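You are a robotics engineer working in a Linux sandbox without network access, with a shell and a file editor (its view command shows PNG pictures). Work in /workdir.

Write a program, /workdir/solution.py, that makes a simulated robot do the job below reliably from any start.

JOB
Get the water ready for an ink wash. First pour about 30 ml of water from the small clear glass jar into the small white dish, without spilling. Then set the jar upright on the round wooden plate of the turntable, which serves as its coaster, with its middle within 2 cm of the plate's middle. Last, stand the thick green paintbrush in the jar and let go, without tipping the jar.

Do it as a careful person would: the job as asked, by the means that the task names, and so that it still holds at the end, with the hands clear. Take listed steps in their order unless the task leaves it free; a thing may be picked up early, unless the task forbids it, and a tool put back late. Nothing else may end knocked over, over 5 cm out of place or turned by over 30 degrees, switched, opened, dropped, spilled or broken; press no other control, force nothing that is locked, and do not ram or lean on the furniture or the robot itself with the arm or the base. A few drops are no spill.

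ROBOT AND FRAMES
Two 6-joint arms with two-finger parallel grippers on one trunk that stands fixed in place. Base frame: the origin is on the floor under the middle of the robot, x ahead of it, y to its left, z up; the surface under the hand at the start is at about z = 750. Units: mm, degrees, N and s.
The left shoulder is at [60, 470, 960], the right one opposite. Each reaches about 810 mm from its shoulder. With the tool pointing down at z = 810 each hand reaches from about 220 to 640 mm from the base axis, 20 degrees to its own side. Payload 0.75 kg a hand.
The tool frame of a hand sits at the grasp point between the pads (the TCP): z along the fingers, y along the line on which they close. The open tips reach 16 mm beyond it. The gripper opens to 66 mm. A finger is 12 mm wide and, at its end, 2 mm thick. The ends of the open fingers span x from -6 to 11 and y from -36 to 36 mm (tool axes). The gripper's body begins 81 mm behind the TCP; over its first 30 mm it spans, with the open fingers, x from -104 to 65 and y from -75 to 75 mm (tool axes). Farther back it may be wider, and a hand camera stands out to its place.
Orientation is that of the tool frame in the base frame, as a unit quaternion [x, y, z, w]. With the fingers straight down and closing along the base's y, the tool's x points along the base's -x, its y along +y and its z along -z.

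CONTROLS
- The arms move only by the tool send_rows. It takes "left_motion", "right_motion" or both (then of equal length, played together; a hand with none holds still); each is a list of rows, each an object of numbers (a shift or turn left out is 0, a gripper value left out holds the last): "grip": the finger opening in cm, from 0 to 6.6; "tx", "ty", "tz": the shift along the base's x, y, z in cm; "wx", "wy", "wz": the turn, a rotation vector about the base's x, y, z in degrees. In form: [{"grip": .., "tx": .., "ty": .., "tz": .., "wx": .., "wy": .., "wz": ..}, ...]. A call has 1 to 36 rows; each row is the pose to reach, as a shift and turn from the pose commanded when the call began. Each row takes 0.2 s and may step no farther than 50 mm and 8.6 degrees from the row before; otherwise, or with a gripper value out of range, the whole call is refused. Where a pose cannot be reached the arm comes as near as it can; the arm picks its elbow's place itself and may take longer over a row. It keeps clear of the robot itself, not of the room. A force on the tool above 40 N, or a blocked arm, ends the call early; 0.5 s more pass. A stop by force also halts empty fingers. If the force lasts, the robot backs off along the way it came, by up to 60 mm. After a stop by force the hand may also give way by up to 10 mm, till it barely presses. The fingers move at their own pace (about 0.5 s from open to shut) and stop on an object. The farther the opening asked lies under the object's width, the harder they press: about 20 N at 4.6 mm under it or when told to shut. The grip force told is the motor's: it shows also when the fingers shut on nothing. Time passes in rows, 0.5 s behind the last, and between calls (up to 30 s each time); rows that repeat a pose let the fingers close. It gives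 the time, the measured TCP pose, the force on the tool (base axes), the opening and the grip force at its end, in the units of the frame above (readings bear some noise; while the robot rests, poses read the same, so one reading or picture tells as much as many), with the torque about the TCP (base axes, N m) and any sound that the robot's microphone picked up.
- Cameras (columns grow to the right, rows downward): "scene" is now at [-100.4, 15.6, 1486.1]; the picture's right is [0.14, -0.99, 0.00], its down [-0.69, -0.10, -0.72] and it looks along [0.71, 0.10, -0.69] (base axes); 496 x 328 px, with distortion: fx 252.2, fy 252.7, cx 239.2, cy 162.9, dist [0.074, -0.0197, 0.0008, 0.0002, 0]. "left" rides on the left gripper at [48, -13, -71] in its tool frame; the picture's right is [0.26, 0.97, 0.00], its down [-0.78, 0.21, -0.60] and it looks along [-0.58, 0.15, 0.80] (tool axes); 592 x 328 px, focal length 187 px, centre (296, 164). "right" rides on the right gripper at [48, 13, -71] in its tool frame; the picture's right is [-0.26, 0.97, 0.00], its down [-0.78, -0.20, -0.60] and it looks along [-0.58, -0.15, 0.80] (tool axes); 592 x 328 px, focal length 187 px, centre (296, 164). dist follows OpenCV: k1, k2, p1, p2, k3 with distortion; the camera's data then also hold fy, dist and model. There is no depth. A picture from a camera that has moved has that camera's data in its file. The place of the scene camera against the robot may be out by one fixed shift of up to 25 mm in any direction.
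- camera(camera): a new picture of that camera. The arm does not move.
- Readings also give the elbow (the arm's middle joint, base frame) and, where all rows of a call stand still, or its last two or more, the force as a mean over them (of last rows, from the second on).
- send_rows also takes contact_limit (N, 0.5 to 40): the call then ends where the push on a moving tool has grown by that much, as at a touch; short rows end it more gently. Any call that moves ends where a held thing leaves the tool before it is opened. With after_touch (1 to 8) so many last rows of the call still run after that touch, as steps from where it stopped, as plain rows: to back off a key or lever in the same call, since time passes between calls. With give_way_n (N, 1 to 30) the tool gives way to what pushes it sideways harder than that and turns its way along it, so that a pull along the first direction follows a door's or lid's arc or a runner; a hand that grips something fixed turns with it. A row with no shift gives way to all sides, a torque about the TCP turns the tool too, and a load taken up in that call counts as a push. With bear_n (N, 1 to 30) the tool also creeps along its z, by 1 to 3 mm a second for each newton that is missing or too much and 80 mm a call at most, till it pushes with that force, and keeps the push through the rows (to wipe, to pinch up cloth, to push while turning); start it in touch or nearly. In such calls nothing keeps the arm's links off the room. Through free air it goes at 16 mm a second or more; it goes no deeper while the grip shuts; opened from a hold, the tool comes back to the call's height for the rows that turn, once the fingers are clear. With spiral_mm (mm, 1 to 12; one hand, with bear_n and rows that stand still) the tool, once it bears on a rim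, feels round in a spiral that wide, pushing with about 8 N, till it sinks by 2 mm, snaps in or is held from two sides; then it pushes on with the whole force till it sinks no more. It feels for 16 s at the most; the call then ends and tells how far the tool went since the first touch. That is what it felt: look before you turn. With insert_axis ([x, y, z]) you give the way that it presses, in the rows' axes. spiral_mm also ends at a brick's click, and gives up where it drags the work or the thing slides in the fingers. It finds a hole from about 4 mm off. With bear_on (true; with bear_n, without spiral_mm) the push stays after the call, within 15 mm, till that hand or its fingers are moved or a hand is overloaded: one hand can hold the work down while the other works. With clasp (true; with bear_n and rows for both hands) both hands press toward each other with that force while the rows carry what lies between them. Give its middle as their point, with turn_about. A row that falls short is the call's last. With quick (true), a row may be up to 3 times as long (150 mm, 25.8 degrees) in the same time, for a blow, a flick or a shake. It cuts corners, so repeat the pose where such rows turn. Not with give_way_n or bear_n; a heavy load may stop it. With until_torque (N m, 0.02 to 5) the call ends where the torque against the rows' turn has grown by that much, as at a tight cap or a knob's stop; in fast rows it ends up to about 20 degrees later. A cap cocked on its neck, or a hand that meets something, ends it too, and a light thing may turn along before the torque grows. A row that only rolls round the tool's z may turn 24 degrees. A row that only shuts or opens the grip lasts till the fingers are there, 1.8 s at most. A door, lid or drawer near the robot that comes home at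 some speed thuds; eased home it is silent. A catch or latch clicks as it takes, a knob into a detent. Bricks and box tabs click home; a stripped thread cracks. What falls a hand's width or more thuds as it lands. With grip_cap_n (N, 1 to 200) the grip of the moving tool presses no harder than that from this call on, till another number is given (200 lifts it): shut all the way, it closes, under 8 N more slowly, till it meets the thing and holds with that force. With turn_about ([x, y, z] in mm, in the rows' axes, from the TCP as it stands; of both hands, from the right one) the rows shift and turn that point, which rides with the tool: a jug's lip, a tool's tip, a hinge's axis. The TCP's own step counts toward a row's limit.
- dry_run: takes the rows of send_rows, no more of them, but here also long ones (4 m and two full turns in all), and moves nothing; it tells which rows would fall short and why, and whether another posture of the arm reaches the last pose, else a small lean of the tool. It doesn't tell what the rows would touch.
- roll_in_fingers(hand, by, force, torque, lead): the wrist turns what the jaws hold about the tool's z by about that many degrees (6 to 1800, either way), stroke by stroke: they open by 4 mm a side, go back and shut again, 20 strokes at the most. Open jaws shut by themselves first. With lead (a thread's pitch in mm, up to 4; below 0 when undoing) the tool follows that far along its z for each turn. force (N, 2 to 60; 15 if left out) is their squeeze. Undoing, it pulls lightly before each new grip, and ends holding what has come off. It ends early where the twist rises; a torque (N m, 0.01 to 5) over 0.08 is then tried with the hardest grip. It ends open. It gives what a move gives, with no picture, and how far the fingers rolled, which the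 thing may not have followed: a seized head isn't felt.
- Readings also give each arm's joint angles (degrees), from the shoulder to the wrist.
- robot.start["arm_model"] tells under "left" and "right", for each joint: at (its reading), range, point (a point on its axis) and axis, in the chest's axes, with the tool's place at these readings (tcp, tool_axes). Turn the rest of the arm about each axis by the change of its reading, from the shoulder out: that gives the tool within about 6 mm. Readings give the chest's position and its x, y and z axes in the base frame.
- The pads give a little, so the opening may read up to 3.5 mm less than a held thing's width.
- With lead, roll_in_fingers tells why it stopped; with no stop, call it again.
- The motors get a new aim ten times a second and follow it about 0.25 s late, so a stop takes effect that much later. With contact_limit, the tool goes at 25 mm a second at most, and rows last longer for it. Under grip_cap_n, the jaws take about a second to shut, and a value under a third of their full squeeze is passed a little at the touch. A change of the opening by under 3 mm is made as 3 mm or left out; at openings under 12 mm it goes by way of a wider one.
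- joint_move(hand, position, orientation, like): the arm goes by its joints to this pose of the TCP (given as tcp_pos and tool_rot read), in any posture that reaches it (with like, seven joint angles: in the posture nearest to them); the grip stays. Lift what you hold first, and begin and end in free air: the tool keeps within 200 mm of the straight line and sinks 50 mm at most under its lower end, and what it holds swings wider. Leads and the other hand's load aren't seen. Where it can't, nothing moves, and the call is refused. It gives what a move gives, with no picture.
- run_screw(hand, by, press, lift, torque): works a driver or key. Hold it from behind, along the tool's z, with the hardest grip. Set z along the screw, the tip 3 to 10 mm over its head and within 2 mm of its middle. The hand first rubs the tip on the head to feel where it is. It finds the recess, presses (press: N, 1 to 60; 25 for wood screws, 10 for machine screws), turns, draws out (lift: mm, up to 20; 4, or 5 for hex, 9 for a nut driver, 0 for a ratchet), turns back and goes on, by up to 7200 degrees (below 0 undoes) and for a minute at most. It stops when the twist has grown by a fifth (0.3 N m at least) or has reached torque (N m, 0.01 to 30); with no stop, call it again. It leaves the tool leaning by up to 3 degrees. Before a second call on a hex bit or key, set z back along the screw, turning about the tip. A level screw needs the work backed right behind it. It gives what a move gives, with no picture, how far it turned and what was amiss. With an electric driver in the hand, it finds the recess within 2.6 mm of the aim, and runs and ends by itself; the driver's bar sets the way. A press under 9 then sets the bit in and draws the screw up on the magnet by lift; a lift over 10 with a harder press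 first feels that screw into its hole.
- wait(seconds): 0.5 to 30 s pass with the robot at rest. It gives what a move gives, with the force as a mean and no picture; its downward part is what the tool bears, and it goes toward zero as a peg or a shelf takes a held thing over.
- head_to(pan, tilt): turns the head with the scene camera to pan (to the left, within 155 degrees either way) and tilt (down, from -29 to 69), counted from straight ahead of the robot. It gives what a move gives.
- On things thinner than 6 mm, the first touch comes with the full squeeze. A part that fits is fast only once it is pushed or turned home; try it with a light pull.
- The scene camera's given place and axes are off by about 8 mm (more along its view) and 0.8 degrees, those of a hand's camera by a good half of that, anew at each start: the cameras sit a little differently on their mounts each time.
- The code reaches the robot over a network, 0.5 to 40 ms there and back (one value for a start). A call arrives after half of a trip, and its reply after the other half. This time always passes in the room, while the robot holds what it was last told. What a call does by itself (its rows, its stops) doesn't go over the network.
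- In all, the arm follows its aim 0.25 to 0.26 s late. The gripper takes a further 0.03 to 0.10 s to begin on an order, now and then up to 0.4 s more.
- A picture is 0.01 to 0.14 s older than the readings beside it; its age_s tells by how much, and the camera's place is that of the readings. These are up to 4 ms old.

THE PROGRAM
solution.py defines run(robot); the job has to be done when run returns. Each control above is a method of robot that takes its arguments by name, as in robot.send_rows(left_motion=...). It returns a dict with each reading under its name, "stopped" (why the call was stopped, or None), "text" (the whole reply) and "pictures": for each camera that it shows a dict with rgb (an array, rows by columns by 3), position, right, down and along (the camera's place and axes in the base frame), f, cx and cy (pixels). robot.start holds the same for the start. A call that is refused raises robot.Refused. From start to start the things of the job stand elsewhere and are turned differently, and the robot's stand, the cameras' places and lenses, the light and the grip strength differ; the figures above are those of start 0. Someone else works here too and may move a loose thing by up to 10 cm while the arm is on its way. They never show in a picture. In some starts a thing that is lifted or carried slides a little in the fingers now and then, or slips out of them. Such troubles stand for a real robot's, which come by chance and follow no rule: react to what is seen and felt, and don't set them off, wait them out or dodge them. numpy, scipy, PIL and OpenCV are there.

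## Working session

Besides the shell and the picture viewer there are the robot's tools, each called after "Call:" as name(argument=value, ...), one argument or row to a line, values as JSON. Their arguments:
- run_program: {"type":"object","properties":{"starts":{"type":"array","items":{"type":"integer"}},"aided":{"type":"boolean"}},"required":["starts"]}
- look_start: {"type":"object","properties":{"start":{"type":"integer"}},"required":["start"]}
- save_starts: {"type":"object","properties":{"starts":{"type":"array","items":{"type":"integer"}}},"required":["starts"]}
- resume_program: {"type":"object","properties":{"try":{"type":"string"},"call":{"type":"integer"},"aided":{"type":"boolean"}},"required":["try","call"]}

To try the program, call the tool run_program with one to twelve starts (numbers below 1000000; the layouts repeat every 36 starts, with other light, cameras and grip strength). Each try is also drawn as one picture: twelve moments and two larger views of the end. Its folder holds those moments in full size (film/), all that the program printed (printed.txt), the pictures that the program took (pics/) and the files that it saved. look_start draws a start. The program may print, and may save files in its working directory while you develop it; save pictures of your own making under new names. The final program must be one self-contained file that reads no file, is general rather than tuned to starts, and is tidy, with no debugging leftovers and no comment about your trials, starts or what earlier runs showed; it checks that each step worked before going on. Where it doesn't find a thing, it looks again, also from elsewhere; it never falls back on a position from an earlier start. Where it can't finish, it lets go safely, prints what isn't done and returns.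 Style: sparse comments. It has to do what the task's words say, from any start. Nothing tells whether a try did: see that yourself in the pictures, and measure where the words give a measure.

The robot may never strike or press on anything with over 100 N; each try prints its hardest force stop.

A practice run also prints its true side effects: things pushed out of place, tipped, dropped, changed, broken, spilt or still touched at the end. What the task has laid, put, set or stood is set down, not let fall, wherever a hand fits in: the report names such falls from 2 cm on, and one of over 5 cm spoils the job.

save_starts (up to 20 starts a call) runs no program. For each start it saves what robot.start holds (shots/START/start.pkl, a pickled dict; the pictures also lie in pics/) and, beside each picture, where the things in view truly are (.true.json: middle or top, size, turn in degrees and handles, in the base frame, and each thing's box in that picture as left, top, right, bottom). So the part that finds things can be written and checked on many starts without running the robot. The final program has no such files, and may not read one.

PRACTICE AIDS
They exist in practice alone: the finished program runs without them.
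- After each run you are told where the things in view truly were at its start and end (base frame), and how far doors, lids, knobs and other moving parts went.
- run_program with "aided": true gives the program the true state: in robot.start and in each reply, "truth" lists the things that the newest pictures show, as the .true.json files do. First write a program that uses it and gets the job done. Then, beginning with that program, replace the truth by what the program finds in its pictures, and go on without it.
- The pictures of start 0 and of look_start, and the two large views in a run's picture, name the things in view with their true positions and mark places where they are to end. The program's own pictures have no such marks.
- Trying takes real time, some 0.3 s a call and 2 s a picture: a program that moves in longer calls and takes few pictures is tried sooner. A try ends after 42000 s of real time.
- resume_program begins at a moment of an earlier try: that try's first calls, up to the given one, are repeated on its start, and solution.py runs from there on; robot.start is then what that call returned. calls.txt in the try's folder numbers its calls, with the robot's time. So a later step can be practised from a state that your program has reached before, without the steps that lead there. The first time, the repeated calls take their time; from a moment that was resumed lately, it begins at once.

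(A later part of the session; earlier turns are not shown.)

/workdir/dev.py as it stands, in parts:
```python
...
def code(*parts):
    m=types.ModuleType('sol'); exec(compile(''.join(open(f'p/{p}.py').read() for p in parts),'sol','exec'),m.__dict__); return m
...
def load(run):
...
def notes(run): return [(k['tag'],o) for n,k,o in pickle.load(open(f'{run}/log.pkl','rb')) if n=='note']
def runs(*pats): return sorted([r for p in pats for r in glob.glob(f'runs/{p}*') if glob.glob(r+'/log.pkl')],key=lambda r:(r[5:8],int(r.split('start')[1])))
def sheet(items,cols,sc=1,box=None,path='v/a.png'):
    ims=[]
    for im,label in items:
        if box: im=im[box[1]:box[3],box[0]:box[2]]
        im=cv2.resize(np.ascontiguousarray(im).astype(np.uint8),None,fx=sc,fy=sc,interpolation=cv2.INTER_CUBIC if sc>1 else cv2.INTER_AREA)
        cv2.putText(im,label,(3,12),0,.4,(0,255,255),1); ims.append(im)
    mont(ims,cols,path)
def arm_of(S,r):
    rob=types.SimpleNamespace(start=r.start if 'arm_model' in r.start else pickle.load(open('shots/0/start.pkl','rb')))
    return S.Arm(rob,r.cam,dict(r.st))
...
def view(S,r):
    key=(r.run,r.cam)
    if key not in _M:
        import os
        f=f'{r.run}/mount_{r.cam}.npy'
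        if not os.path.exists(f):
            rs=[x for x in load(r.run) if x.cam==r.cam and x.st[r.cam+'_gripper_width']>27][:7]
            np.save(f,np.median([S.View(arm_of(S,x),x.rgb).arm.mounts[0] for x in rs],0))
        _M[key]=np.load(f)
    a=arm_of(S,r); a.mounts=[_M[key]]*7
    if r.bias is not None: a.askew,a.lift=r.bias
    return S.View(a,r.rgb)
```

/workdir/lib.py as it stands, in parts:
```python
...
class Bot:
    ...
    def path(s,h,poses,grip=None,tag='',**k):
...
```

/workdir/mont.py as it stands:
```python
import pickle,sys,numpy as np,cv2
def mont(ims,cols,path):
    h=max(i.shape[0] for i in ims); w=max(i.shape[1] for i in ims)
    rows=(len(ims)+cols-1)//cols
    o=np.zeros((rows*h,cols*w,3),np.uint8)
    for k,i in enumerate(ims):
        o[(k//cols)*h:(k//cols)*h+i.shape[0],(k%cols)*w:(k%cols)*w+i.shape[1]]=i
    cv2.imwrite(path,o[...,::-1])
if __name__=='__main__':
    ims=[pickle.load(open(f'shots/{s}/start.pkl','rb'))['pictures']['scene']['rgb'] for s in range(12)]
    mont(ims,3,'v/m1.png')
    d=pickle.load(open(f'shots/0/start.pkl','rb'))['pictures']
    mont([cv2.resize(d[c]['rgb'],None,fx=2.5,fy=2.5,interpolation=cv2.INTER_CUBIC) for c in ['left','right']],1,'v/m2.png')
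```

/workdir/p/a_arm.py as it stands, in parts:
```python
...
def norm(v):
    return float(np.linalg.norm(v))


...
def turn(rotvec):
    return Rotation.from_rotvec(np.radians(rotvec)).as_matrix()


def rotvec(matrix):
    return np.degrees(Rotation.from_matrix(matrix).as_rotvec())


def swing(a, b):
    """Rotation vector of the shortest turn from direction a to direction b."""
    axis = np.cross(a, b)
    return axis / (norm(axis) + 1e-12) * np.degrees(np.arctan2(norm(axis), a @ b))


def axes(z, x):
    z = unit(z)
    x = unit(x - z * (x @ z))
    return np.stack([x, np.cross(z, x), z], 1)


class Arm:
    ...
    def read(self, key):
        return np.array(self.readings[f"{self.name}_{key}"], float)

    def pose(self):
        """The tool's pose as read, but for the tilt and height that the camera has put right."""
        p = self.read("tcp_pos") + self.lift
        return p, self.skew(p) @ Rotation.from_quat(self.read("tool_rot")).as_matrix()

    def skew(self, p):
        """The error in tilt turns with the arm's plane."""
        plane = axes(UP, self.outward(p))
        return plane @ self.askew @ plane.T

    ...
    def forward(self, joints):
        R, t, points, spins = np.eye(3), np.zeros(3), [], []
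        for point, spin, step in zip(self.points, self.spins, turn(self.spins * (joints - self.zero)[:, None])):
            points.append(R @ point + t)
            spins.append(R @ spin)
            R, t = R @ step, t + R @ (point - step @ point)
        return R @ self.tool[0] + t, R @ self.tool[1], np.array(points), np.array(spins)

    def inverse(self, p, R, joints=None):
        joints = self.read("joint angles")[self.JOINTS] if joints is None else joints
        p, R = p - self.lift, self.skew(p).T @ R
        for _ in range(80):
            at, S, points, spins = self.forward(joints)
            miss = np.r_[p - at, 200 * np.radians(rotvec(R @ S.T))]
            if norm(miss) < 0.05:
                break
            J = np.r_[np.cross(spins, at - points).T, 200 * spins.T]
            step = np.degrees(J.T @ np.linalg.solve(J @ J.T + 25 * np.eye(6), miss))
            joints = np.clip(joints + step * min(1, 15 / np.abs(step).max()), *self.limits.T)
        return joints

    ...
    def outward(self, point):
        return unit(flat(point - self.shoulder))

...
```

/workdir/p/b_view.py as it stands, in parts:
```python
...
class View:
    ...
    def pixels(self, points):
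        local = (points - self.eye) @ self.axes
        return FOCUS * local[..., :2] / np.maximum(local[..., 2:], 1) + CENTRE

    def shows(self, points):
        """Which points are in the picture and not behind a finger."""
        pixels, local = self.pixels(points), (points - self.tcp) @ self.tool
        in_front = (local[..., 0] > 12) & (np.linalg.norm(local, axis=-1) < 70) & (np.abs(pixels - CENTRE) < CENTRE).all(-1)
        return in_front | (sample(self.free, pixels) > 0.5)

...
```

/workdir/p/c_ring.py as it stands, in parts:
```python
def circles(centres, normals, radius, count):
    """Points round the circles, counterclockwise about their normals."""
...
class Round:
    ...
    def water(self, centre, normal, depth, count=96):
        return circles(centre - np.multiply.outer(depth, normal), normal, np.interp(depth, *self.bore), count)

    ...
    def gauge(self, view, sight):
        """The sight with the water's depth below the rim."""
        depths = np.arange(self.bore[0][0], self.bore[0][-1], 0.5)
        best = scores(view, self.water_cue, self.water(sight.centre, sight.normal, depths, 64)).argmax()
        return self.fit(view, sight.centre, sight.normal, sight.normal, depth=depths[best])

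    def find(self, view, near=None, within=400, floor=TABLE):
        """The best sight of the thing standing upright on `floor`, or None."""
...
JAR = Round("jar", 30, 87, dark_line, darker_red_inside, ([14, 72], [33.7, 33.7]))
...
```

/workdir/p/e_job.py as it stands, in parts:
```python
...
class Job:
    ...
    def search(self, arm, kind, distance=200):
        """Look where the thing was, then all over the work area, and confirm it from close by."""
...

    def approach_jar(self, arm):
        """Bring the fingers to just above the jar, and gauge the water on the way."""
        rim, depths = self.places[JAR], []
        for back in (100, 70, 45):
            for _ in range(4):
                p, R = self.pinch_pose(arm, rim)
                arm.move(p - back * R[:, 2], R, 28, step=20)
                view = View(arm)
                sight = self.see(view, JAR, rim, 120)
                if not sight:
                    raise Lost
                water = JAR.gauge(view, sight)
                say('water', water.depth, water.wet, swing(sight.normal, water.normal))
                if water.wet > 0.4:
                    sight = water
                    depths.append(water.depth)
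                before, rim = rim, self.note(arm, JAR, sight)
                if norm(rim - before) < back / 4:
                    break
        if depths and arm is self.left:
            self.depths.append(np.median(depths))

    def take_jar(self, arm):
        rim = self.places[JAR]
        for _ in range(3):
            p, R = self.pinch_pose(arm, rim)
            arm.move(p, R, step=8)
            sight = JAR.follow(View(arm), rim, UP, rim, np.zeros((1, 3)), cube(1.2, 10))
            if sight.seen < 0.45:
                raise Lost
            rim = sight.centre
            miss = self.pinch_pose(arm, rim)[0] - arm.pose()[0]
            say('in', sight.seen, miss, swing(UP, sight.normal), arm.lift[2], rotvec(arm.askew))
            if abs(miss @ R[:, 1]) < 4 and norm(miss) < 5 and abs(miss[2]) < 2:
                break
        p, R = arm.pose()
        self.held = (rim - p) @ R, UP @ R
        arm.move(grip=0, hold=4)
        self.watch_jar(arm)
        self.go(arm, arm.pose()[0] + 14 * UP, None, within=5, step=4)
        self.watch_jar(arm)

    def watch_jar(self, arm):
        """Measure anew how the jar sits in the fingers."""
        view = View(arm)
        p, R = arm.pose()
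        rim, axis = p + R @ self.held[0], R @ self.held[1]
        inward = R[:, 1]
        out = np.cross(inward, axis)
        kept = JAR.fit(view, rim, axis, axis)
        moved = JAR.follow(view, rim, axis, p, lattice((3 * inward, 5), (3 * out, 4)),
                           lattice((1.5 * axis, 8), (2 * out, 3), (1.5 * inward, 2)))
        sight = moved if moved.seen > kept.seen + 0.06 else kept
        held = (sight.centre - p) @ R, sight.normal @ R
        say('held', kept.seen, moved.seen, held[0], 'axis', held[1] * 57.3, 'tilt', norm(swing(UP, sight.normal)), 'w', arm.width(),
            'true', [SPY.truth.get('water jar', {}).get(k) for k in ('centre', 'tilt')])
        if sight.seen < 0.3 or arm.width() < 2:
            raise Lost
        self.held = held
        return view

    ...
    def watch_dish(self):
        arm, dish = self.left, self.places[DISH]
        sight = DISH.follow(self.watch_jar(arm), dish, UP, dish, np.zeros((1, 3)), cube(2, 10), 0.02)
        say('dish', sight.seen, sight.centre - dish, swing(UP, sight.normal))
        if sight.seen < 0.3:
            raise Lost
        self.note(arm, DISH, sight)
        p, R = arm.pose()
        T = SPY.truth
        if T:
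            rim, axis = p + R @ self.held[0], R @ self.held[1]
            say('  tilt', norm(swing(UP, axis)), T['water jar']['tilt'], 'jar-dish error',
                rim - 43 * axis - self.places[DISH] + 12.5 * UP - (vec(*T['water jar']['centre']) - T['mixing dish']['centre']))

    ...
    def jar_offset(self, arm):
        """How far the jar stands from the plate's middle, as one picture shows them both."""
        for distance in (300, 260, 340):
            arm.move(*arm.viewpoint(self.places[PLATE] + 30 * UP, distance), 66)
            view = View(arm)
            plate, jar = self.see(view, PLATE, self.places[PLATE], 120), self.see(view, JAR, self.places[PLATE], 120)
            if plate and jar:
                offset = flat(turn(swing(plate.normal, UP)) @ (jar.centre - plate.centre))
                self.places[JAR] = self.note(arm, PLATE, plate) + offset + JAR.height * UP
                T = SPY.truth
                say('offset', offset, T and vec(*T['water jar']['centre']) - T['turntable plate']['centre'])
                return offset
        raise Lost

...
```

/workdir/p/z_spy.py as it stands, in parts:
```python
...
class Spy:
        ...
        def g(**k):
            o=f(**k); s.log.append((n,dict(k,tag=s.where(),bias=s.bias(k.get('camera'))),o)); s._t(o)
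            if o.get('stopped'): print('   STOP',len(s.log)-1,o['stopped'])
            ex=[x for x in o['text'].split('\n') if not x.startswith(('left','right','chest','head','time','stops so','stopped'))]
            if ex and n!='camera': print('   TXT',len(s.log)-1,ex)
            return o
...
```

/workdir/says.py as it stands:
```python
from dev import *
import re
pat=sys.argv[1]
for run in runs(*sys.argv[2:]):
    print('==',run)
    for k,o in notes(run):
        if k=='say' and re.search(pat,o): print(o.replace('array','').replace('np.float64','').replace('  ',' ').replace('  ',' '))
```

```bash
cd /workdir && python3 says.py '^(?!.*see )' 015
```

```text
== runs/015_start5
[17] water 41.16 0.79 [-0.8 0. -0. ]
[19] water 41.25 0.78 [-0.4 -0.1 -0. ]
[21] water 40.76 0.69 [-0.6 0.3 0. ]
[23] in 0.69 [-3.2 -0.1 4.3] [ 3.1 -0.2 0. ] -4.23 [ 6.5 -0.4 -0. ]
[25] in 0.66 [1.3 0. 1.8] [ 1.6 -0.2 0. ] -4.23 [ 6.5 -0.4 -0. ]
[27] held 0.64 0.61 [-5.1 26.2 -7.5] axis [-27.9 -16.6 -47.2] tilt 1.60 w 5.50 true [[626.0, 135.0, 794.0], 1]
[30] held 0.57 0.59 [-4.8 26.1 -7.5] axis [-28. -16.3 -47.3] tilt 1.70 w 5.50 true [[626.0, 135.0, 808.0], 0]
[34] held 0.56 0.56 [-4.4 25.9 -6.9] axis [-29.1 -14.9 -47. ] tilt 1.53 w 5.50 true [[485.0, 206.0, 830.0], 2]
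[36] held 0.52 0.54 [-4.7 26. -7.2] axis [-28.2 -15.8 -47.3] tilt 41.23 w 5.50 true [[487.0, 237.0, 826.0], 43]
[36] dish 0.56 [17.6 5.8 15.3] [ 0. -0. 0.]
[36] tilt 41.23 43 jar-dish error [ 6.4 -2. -3.6]
[38] held 0.57 0.61 [-4.7 26.2 -7.5] axis [-28. -16.3 -47.3] tilt 47.13 w 5.50 true [[499.0, 241.0, 817.0], 50]
[38] dish 0.47 [2.2 0.8 0.6] [ 0. -0. 0.]
[38] tilt 47.13 50 jar-dish error [ 6.7 -0.7 -3.6]
[40] held 0.59 0.59 [-4.6 26. -7.9] axis [-27.8 -16.7 -47.2] tilt 50.12 w 5.50 true [[501.0, 239.0, 813.0], 53]
[40] dish 0.31 [ 1.5 0.4 -3.1] [-0. 0. 0.]
[40] tilt 50.12 53 jar-dish error [ 5.4 0.6 -0.5]
[40] POUR {'ahead': -15, 'gap': 4, 'peak': 0, 'shape': (0.4, 0.9, 1, 1, 1, 0.4)} brim 55.49 depth 41.16
[41] held 0.59 0.59 [-4.6 26. -8.1] axis [-27.8 -16.7 -47.2] tilt 50.03 w 5.50 true [[501.0, 239.0, 813.0], 53]
[41] dish 0.31 [ 0.1 -0.1 -0.9] [-0. 0. 0.]
[41] tilt 50.03 53 jar-dish error [5.2 0.9 0.4]
[45] held 0.63 0.64 [-3.8 26.1 -6.5] axis [-25.1 -14.5 -49.5] tilt 3.80 w 5.10 true [[417.0, 42.0, 838.0], 5]
[52] down [-2.5 -1.9 -9.5] 8.60
[52] put [[414.0, 42.0, 794.0], 0]
[56] water 37.49 0.49 [-0.2 0.4 0. ]
[58] water 36.56 0.52 [-1.1 1.9 0. ]
[60] water 37.67 0.51 [-1. 1.8 -0. ]
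[72] water 40.13 0.85 [-0.3 0.6 0. ]
[74] water 39.87 0.89 [-0.4 0.2 -0. ]
[76] water 39.33 0.82 [-0.8 0.1 0. ]
[78] in 0.69 [ 2.8 -0.2 -0.1] [ 0.7 -0.3 0. ] -1.39 [ 4.4 2.2 -0. ]
[80] held 0.42 0.49 [ -4.8 -25.6 -7.6] axis [-22.8 16.2 -50. ] tilt 1.01 w 5.30 true [[409.0, 46.0, 795.0], 1]
[83] held 0.52 0.54 [ -4.9 -25.5 -7.7] axis [-22.5 16.6 -50. ] tilt 1.57 w 5.30 true [[409.0, 46.0, 809.0], 2]
[86] held 0.61 0.61 [ -5. -25.6 -7.6] axis [-22.5 16.5 -50. ] tilt 0.29 w 5.30 true [[515.0, -98.0, 854.0], 0]
[92] down [2.9 0.3 0.7] 10.00
[92] put [[520.0, -98.0, 839.0], 0]
[96] offset [2.8 2.8 0. ] [ 0. 1. 51.]
[98] brush (([ 518.5, -234.6, 757. ]), ([57.3, 0.9, 0. ])) [520.0, -250.0, 756.0]
[100] brush (([ 519.5, -233.8, 757. ]), ([57.3, 0.9, 0. ])) [520.0, -250.0, 756.0]
[102] brush (([ 519.4, -237.2, 757. ]), ([57.3, 1.3, 0. ])) [520.0, -250.0, 756.0]
[108] down [3.2 3.1 7.4] 3.50
[111] width 0.00
```

```bash
cd /workdir && rm -f v/a.png && cat > sh.py <<'E'
from dev import *
# sh.py run cols scale callnumbers...
def calls(run):
    L=pickle.load(open(f'{run}/log.pkl','rb')); m={}; n=-1
    for i,(k,_,_) in enumerate(L):
        if k!='note': n+=1
        m[i]=n
    return m
def recs(run):
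    m=calls(run); R=load(run)
    for r in R: r.n=m[r.i]; r.name=f"{run.split('/')[-1]}:{r.n}:{r.tag[:14]}"
    return R
if __name__=='__main__':
    run=runs(sys.argv[1])[0]; want=list(map(int,sys.argv[4:]))
    sheet([(r.rgb,r.name) for r in recs(run) if r.n in want],int(sys.argv[2]),float(sys.argv[3]))
E
python3 sh.py 015 3 1 19 56 58 34 36 40 104 109 111
```

```text
(no output)
```

View /workdir/v/a.png

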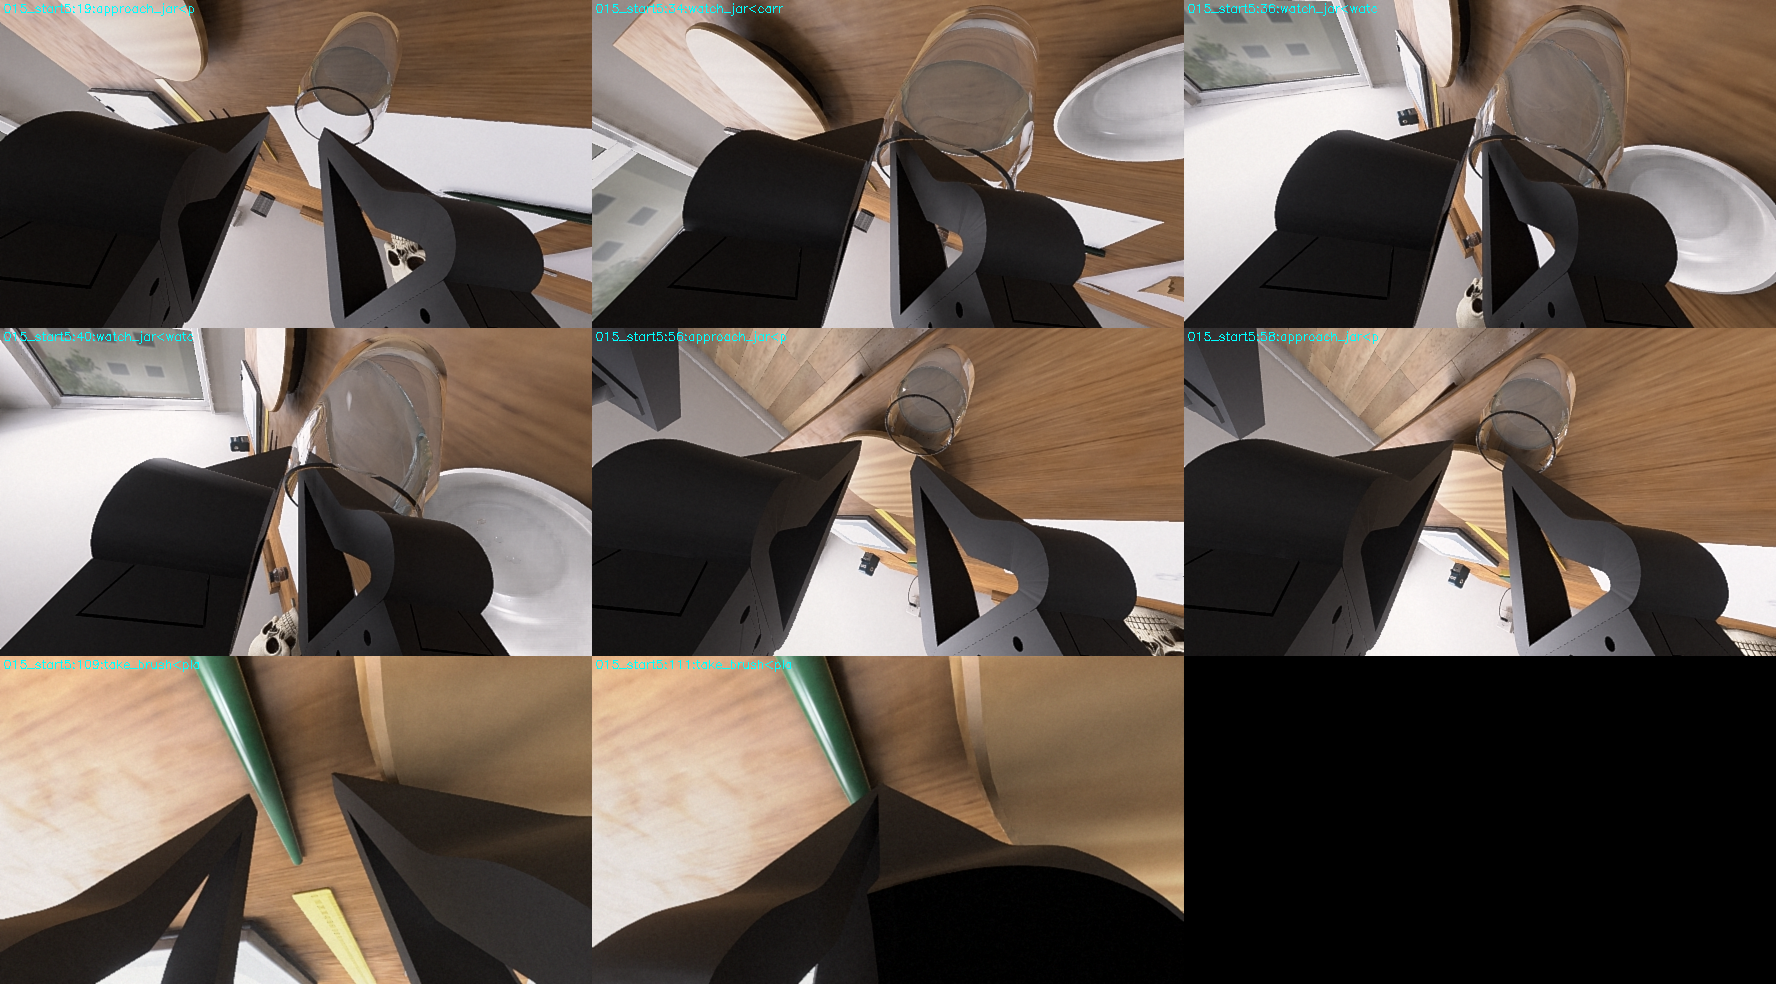

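```bash
cd /workdir && rm -f v/a.png && cat > t16.py <<'E'
from sh import *
S=code('a_arm','b_view','c_ring')
R=recs('runs/015_start5')
print([(r.n,r.T['turntable plate'].get('yaw')) for r in R if r.n>78])
it=[]
for r in R:
    if r.n not in (19,21,56,58,60,74): continue
    v=view(S,r); c=np.array(r.T['water jar']['centre'],float)
    s=S.JAR.find(v,c,100); g=S.JAR.gauge(v,s)
    print(r.n,g.depth,g.wet,g.seen)
    m=v.pixels(g.centre-35*g.normal); x0,y0=int(m[0])-65,max(int(m[1])-70,0)
    im=cv2.resize(r.rgb[y0:y0+130,x0:x0+130],None,fx=4,fy=4,interpolation=cv2.INTER_CUBIC)
    im=np.clip(im*1.5,0,255).astype(np.uint8)
    for P,col in ((S.circles(g.centre,g.normal,30,24),(255,0,0)),(S.JAR.water(g.centre,g.normal,g.depth,32),(0,255,0))):
        for q in v.pixels(P): cv2.circle(im,(int((q[0]-x0+.5)*4),int((q[1]-y0+.5)*4)),1,col,-1)
    it.append((im,r.name))
sheet(it,3,1)
E
python3 t16.py
```

```text
[(80, None), (83, None), (86, None), (96, None), (98, None), (100, None), (102, None), (105, None), (109, None), (111, None)]
19 41.32547647791729 0.78125 0.9594594594594594
21 40.75945390753303 0.6979166666666666 0.9104477611940298
56 37.4881872954648 0.4895833333333333 0.6888888888888889
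58 36.53224638644465 0.5 0.7027027027027027
60 37.63721327501138 0.5054945054945055 0.7464788732394366
74 39.86677049743044 0.8958333333333334 0.9113924050632911
```

View /workdir/v/a.png

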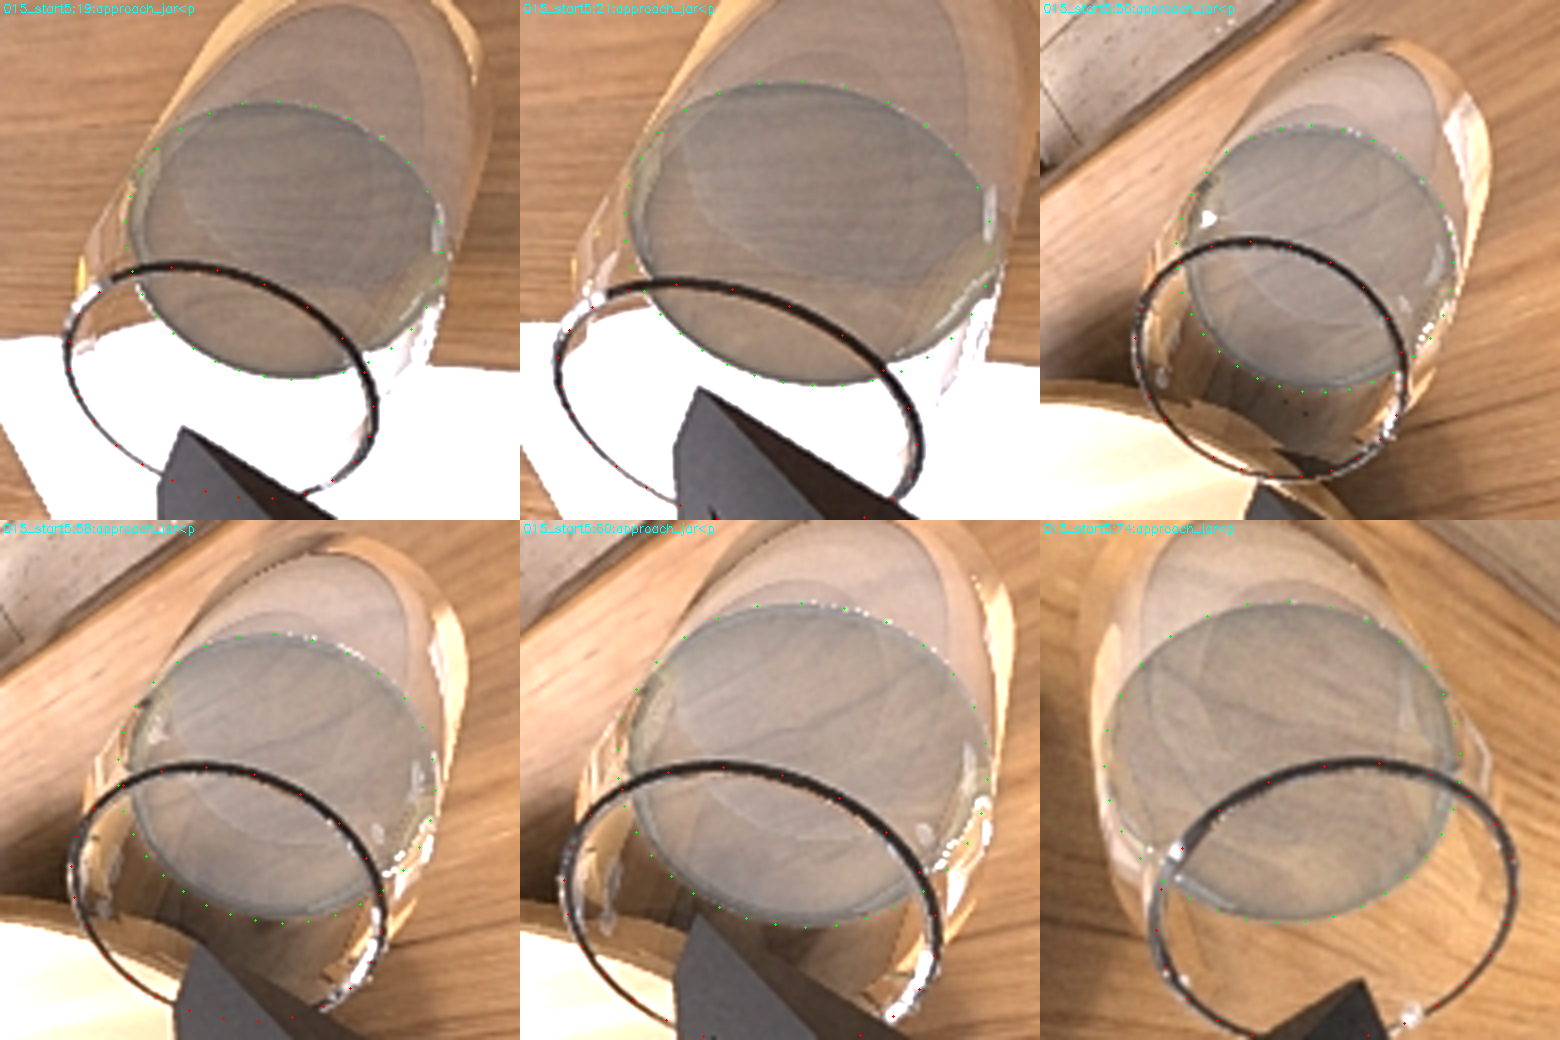

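```bash
cd /workdir && cat > t17.py <<'E'
from sh import *
S=code('a_arm','b_view','c_ring')
sample=S.sample
def both(view,pixels,normals):
    inner,inside,outside=(sample(view.red,pixels+s*normals) for s in (-5,-1.25,1.25))
    dark=np.minimum(outside-inside,2*(outside-inner))/0.08
    inner,inside,outside=(sample(view.tint,pixels+s*normals) for s in (-5,-1.25,1.25))
    return np.maximum(dark,np.minimum(inside-outside,2*(inner-outside))/0.07)
def both2(view,pixels,normals):
    st=lambda im:(sample(im,pixels+s*normals) for s in (-5,-1.25,1.25))
    inner,inside,outside=st(view.red); ti,tn,to=st(view.tint)
    a=np.minimum(outside-inside,2*(outside-inner)); b=np.minimum(tn-to,2*(ti-to))
    return (np.maximum(a,0)+np.maximum(b,0))/0.11
cues=[S.darker_red_inside,both,both2]
for run in runs('011','013','014','015'):
    out=[[] for c in cues]
    for r in recs(run):
        if not r.tag.startswith(('approach','take_jar','pre','jar')) or 'water jar' not in r.T: continue
        v=view(S,r); c=np.array(r.T['water jar']['centre'],float)
        if np.linalg.norm(v.eye-c)>260 or np.linalg.norm(v.eye-c)<140: continue
        s=S.JAR.find(v,c,60,c[2]-44)
        if not s: continue
        for o,cue in zip(out,cues):
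            S.JAR.water_cue=cue; g=S.JAR.gauge(v,s); o.append('%s%.1f/%d'%(r.cam[0],g.depth,g.wet*100))
    print(run[5:])
    for o in out: print('   ',' '.join(o))
E
python3 t17.py; python3 - <<'E'
import pickle
L=pickle.load(open('/workdir/runs/015_start5/log.pkl','rb')); n=-1
for k,a,o in L:
    if k=='note': continue
    n+=1
    if n>80 and o.get('truth'):
        t=o['truth']; t=t.get('things',t) if isinstance(t,dict) else t
        print(n,[{k:v for k,v in x.items() if k not in('box','size','name','centre')} for x in t if x['name']=='turntable plate'],end=';')
E
```

```text
011_start2
    l35.5/36 l38.7/56
    l38.5/53 l39.4/71
    l38.5/64 l39.2/75
011_start5
    l41.0/71 l40.6/64 r40.1/79
    l40.7/76 l40.5/59 r39.8/70
    l40.5/80 l40.3/67 r39.9/76
011_start10
    l38.5/78 l39.1/73 l40.0/73
    l37.3/75 l38.7/69 l40.2/71
    l37.9/85 l38.7/75 l40.2/67
011_start19
    l40.8/73 l41.3/69
    l38.7/70 l40.8/73
    l39.8/76 l40.7/72
011_start26
    l40.5/79 l40.2/91 l41.2/69
    l39.9/68 l40.5/83 l40.8/66
    l39.4/83 l40.3/87 l40.6/67
011_start33
    l38.7/71 l38.8/60
    l38.6/72 l38.0/60
    l38.4/73 l38.6/55
013_start2
    l38.2/46 l38.5/54
    l37.6/47 l39.3/65
    l38.4/63 l39.4/68
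014_start2
    l38.5/43 l39.4/57 r39.7/87 r40.2/78
    l38.1/62 l39.5/65 r38.0/68 r39.7/69
    l38.8/72 l39.4/69 r38.3/71 r40.0/77
014_start5
    l41.2/78 l41.3/77
    l40.4/79 l40.8/81
    l40.2/81 l40.9/77
014_start10
    l38.5/75 l38.8/72
    l38.5/75 l39.3/74
    l38.0/80 l39.1/76
015_start5
    l41.2/79 l41.3/78 l40.8/68 l21.2/22 l36.5/51 l37.7/50 r40.1/85 r39.9/89 r39.3/82
    l40.9/77 l41.2/73 l40.7/69 l37.3/76 l38.3/76 l39.2/70 r39.5/77 r39.6/76 r39.5/69
    l40.7/78 l40.9/73 l40.8/67 l37.6/80 l38.2/72 l38.6/69 r39.6/84 r39.8/84 r39.9/79
81 [{'handles': [[414.0, -100.0, 788.0]], 'moves': 'turns', 'axis': [0.0, 0.0, 1.0], 'pivot': [520.0, -100.0, 750.0], 'now': -0.0, 'shut_open': [0.0, 360.0]}];82 [{'handles': [[414.0, -100.0, 788.0]], 'moves': 'turns', 'axis': [0.0, 0.0, 1.0], 'pivot': [520.0, -100.0, 750.0], 'now': -0.0, 'shut_open': [0.0, 360.0]}];83 [{'handles': [[414.0, -100.0, 788.0]], 'moves': 'turns', 'axis': [0.0, 0.0, 1.0], 'pivot': [520.0, -100.0, 750.0], 'now': -0.0, 'shut_open': [0.0, 360.0]}];84 [{'handles': [[414.0, -100.0, 788.0]], 'moves': 'turns', 'axis': [0.0, 0.0, 1.0], 'pivot': [520.0, -100.0, 750.0], 'now': -0.0, 'shut_open': [0.0, 360.0]}];85 [{'handles': [[414.0, -100.0, 788.0]], 'moves': 'turns', 'axis': [0.0, 0.0, 1.0], 'pivot': [520.0, -100.0, 750.0], 'now': -0.0, 'shut_open': [0.0, 360.0]}];86 [{'handles': [[414.0, -100.0, 788.0]], 'moves': 'turns', 'axis': [0.0, 0.0, 1.0], 'pivot': [520.0, -100.0, 750.0], 'now': -0.0, 'shut_open': [0.0, 360.0]}];87 [{'handles': [[414.0, -100.0, 788.0]], 'moves': 'turns', 'axis': [0.0, 0.0, 1.0], 'pivot': [520.0, -100.0, 750.0], 'now': -0.0, 'shut_open': [0.0, 360.0]}];88 [{'handles': [[414.0, -100.0, 788.0]], 'moves': 'turns', 'axis': [0.0, 0.0, 1.0], 'pivot': [520.0, -100.0, 750.0], 'now': -0.0, 'shut_open':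 [0.0, 360.0]}];89 [{'handles': [[414.0, -100.0, 788.0]], 'moves': 'turns', 'axis': [0.0, 0.0, 1.0], 'pivot': [520.0, -100.0, 750.0], 'now': -0.0, 'shut_open': [0.0, 360.0]}];90 [{'handles': [[414.0, -94.0, 788.0]], 'moves': 'turns', 'axis': [0.0, 0.0, 1.0], 'pivot': [520.0, -100.0, 750.0], 'now': -3.6, 'shut_open': [0.0, 360.0]}];91 [{'handles': [[415.0, -86.0, 788.0]], 'moves': 'turns', 'axis': [0.0, 0.0, 1.0], 'pivot': [520.0, -100.0, 750.0], 'now': -7.6, 'shut_open': [0.0, 360.0]}];92 [{'handles': [[416.0, -82.0, 788.0]], 'moves': 'turns', 'axis': [0.0, 0.0, 1.0], 'pivot': [520.0, -100.0, 750.0], 'now': -10.0, 'shut_open': [0.0, 360.0]}];93 [{'handles': [[416.0, -82.0, 788.0]], 'moves': 'turns', 'axis': [0.0, 0.0, 1.0], 'pivot': [520.0, -100.0, 750.0], 'now': -9.9, 'shut_open': [0.0, 360.0]}];94 [{'handles': [[416.0, -82.0, 788.0]], 'moves': 'turns', 'axis': [0.0, 0.0, 1.0], 'pivot': [520.0, -100.0, 750.0], 'now': -9.9, 'shut_open': [0.0, 360.0]}];95 [{'handles': [[416.0, -82.0, 788.0]], 'moves': 'turns', 'axis': [0.0, 0.0, 1.0], 'pivot': [520.0, -100.0, 750.0], 'now': -9.9, 'shut_open': [0.0, 360.0]}];96 [{'handles': [[416.0, -82.0, 788.0]], 'moves': 'turns', 'axis': [0.0, 0.0, 1.0], 'pivot': [520.0, -100.0, 750.0], 'now': -9.9, 'shut_open': [0.0, 360.0]}];97 [{'handles': [[416.0, -82.0, 788.0]], 'moves': 'turns', 'axis': [0.0, 0.0, 1.0], 'pivot': [520.0, -100.0, 750.0], 'now': -9.9, 'shut_open': [0.0, 360.0]}];98 [{'handles': [[416.0, -82.0, 788.0]], 'moves': 'turns', 'axis': [0.0, 0.0, 1.0], 'pivot': [520.0, -100.0, 750.0], 'now': -9.9, 'shut_open': [0.0, 360.0]}];99 [{'handles': [[416.0, -82.0, 788.0]], 'moves': 'turns', 'axis': [0.0, 0.0, 1.0], 'pivot': [520.0, -100.0, 750.0], 'now': -9.9, 'shut_open': [0.0, 360.0]}];100 [{'handles': [[416.0, -82.0, 788.0]], 'moves':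 'turns', 'axis': [0.0, 0.0, 1.0], 'pivot': [520.0, -100.0, 750.0], 'now': -9.9, 'shut_open': [0.0, 360.0]}];101 [{'handles': [[416.0, -82.0, 788.0]], 'moves': 'turns', 'axis': [0.0, 0.0, 1.0], 'pivot': [520.0, -100.0, 750.0], 'now': -9.9, 'shut_open': [0.0, 360.0]}];102 [{'handles': [[416.0, -82.0, 788.0]], 'moves': 'turns', 'axis': [0.0, 0.0, 1.0], 'pivot': [520.0, -100.0, 750.0], 'now': -9.9, 'shut_open': [0.0, 360.0]}];103 [{'handles': [[416.0, -82.0, 788.0]], 'moves': 'turns', 'axis': [0.0, 0.0, 1.0], 'pivot': [520.0, -100.0, 750.0], 'now': -9.9, 'shut_open': [0.0, 360.0]}];104 [{'handles': [[416.0, -82.0, 788.0]], 'moves': 'turns', 'axis': [0.0, 0.0, 1.0], 'pivot': [520.0, -100.0, 750.0], 'now': -9.9, 'shut_open': [0.0, 360.0]}];105 [{'handles': [[416.0, -82.0, 788.0]], 'moves': 'turns', 'axis': [0.0, 0.0, 1.0], 'pivot': [520.0, -100.0, 750.0], 'now': -9.9, 'shut_open': [0.0, 360.0]}];106 [{'handles': [[416.0, -82.0, 788.0]], 'moves': 'turns', 'axis': [0.0, 0.0, 1.0], 'pivot': [520.0, -100.0, 750.0], 'now': -9.9, 'shut_open': [0.0, 360.0]}];107 [{'handles': [[416.0, -82.0, 788.0]], 'moves': 'turns', 'axis': [0.0, 0.0, 1.0], 'pivot': [520.0, -100.0, 750.0], 'now': -9.9, 'shut_open': [0.0, 360.0]}];108 [{'handles': [[415.0, -84.0, 788.0]], 'moves': 'turns', 'axis': [0.0, 0.0, 1.0], 'pivot': [520.0, -100.0, 750.0], 'now': -8.7, 'shut_open': [0.0, 360.0]}];109 [{'handles': [[415.0, -84.0, 788.0]], 'moves': 'turns', 'axis': [0.0, 0.0, 1.0], 'pivot': [520.0, -100.0, 750.0], 'now': -8.7, 'shut_open': [0.0, 360.0]}];110 [{'handles': [[415.0, -84.0, 788.0]], 'moves': 'turns', 'axis': [0.0, 0.0, 1.0], 'pivot': [520.0, -100.0, 750.0], 'now': -8.7, 'shut_open': [0.0, 360.0]}];111 [{'handles': [[415.0, -84.0, 788.0]], 'moves': 'turns', 'axis': [0.0, 0.0, 1.0], 'pivot': [520.0,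 -100.0, 750.0], 'now': -8.7, 'shut_open': [0.0, 360.0]}];
```

```bash
cd /workdir && cat > t18.py <<'E'
from sh import *
import re
S=code('a_arm','b_view','c_ring')
from scipy.spatial.transform import Rotation as Ro
def study(run):
    R=recs(run); N={int(re.match(r'\[(\d+)\]',o)[1]):o for k,o in notes(run) if ' held ' in o}
    last=[r for r in R if r.tag.startswith('take_jar') and r.cam=='left'][0]
    a=arm_of(S,last); a.askew,a.lift=last.bias
    p,Rr=a.pose(); sk=a.skew(p)
    def plane(a):
        p=a.read('tcp_pos'); R=Ro.from_quat(a.read('tool_rot')).as_matrix()
        return S.axes(S.UP,a.outward(p-200*R[:,2]))
    W=plane(a).T@sk@plane(a); R0=Ro.from_quat(a.read('tool_rot')).as_matrix(); Tl=R0.T@sk@R0
    out=[]
    for r in R:
        if r.cam=='left' and r.n in N and r.T['water jar']['tilt']>30:
            ax=np.array([float(x) for x in re.search(r'axis \[(.*?)\]',N[r.n])[1].split()]); ax/=np.linalg.norm(ax)
            b=arm_of(S,r); b.askew,b.lift=last.bias
            Rr=Ro.from_quat(b.read('tool_rot')).as_matrix()
            tl=lambda M:np.degrees(np.arccos((M@ax)[2]))
            out.append(np.array([tl(b.pose()[1]),tl(plane(b)@W@plane(b).T@Rr),tl(Rr@Tl),tl(Rr)])-r.T['water jar']['tilt'])
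    print(run[5:],'askew',S.rotvec(W),'err tcp/wrist/tool/raw',np.mean(out,0),len(out))
for run in runs(*sys.argv[1:]): study(run)
E
python3 t18.py 015
```

```text
015_start5 askew [ 6.4 -1.  -0. ] err tcp/wrist/tool/raw [-2.6 -2.7 -2.7  3.8] 4
```

```bash
cd /workdir && cat > t19.py <<'E'
from sh import *
import re,os
S=code('a_arm','b_view','c_ring')
from scipy.optimize import least_squares
from scipy.spatial.transform import Rotation as Ro
K={'water jar':(S.JAR,43),'mixing dish':(S.DISH,12.5),'turntable plate':(S.PLATE,6)}
def sights(run):
    f=run+'/sights.pkl'
    if os.path.exists(f): return pickle.load(open(f,'rb'))
    out=[]
    for r in recs(run):
        if r.st[r.cam+'_gripper_width']<20: continue
        r.bias=None; v=view(S,r)
        for name,(k,dz) in K.items():
            if name not in r.T or r.T[name].get('tilt',0)>0: continue
            c=np.array(r.T[name]['centre'],float)+[0,0,dz]
            if np.linalg.norm(c-v.eye)>(400 if k is S.PLATE else 310): continue
            if v.shows(S.circles(c,S.UP,k.radius,32)).mean()<0.7: continue
            s=k.find(v,c,60,c[2]-k.height)
            if s and s.seen>0.75: out.append(dict(cam=r.cam,n=r.n,name=name,q=v.arm.read('joint angles')[v.arm.JOINTS],c=(s.centre-v.tcp)@v.tool,nrm=s.normal@v.tool,true=c,tcp=v.tcp,tool=v.tool))
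    pickle.dump(out,open(f,'wb')); return out
def corrected(a,o,d):
    p0,R0=a.forward(o['q'])[:2]; p1,R1=a.forward(o['q']+d[:6])[:2]
    return o['tcp']+p1-p0,R1@R0.T@o['tool']@S.turn(d[6:9])
if __name__=='__main__':
  for run in runs(*sys.argv[1:]):
    R=recs(run); O=sights(run)
    for cam in ('left','right'):
        oo=[o for o in O if o['cam']==cam]
        if len(oo)<3: continue
        a=arm_of(S,[r for r in R if r.cam==cam][0])
        def res(d):
            e=[]
            for o in oo:
                p,M=corrected(a,o,d); e.append(np.r_[S.swing(S.UP,M@o['nrm'])[:2]/0.6,(p+M@o['c']-o['true'])/3])
            return np.array(e)
        d=least_squares(lambda d:np.r_[res(d).ravel(),d[:6]/2.5,d[6:]/0.4],np.zeros(9)).x
        e=res(d)*[.6,.6,3,3,3]; e0=res(d*0)*[.6,.6,3,3,3]
        msg=''
        N={int(re.match(r'\[(\d+)\]',o)[1]):o for k,o in notes(run) if ' held ' in o and 'axis' in o}
        er=[]
        for r in R:
            if r.cam==cam and r.n in N and r.T['water jar']['tilt']>30:
                ax=np.array([float(x) for x in re.search(r'axis \[(.*?)\]',N[r.n])[1].split()]); ax/=np.linalg.norm(ax)
                b=arm_of(S,r); p,M=corrected(a,dict(q=b.read('joint angles')[b.JOINTS],tcp=b.pose()[0],tool=b.pose()[1]),d)
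                er.append(np.degrees(np.arccos((M@ax)[2]))-r.T['water jar']['tilt'])
        print(run[5:],cam[0],len(oo),'d',d[:6],'rms',np.sqrt((e**2).mean(0)),'raw',np.sqrt((e0**2).mean(0)),'pour',np.array(er))
E
python3 t19.py 011 014 015
```

```text
011_start2 l 4 d [ 0.6 -0.3  0.6 -0.6 -1.4  0.8] rms [0.5 0.1 0.8 0.5 2.3] raw [1.  0.9 2.3 5.1 3.3] pour []
011_start5 l 6 d [ 2.6 -0.1  0.2 -5.7 -1.4  0.2] rms [0.5 0.6 1.5 1.8 1.9] raw [4.3 4.4 9.2 6.4 9.5] pour []
011_start10 l 5 d [ 0.4  1.2 -1.5 -2.1  2.4 -1.9] rms [0.4 0.2 1.1 1.3 2.4] raw [3.7 0.7 1.2 8.9 7. ] pour []
011_start19 l 6 d [ 1.2  1.1 -1.5 -3.7  1.8 -1.3] rms [0.3 0.4 1.  2.8 2.2] raw [4.4 0.8 4.5 9.  9.1] pour []
011_start26 l 5 d [-0.2  0.3 -0.9  0.6  1.3  1.7] rms [0.4 0.6 2.  1.2 3.2] raw [0.6 1.7 4.  2.2 2.5] pour []
011_start33 l 5 d [ 0.9  0.1  0.2 -1.3 -1.2 -2.6] rms [0.7 0.4 1.7 0.4 1.5] raw [1.2 2.4 6.3 7.  3.3] pour []
014_start2 l 7 d [ 0.1 -0.1  0.1  0.6 -0.9  0.3] rms [0.8 1.  1.7 1.1 2.2] raw [1.3 1.1 2.  6.7 3.3] pour []
014_start2 r 12 d [ 0.1  0.   0.4 -0.5 -0.7  2.6] rms [0.5 0.3 1.3 1.1 2.4] raw [0.6 0.4 3.6 1.8 3. ] pour []
014_start5 l 7 d [ 2.3  0.1  0.2 -5.4 -1.7 -0.4] rms [0.8 0.4 2.1 1.7 2. ] raw [ 4.6  3.6 10.4  4.9  2.3] pour []
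014_start10 l 7 d [ 0.3  1.1 -1.2 -1.8  2.  -1.7] rms [0.5 0.3 1.  1.  2.1] raw [2.9 0.8 2.  9.4 8.4] pour []
015_start5 l 10 d [ 2.2  0.4 -0.5 -5.1 -0.7 -0.9] rms [0.9 0.4 2.  2.  2.5] raw [4.2 3.5 7.7 6.4 4.2] pour [ 0.2 -0.6 -0.7 -0.7]
015_start5 r 11 d [-1.4  0.7 -1.1  2.5  2.5  3.4] rms [0.5 0.5 1.8 2.6 2.8] raw [0.8 4.4 5.6 7.6 5.4] pour []
```

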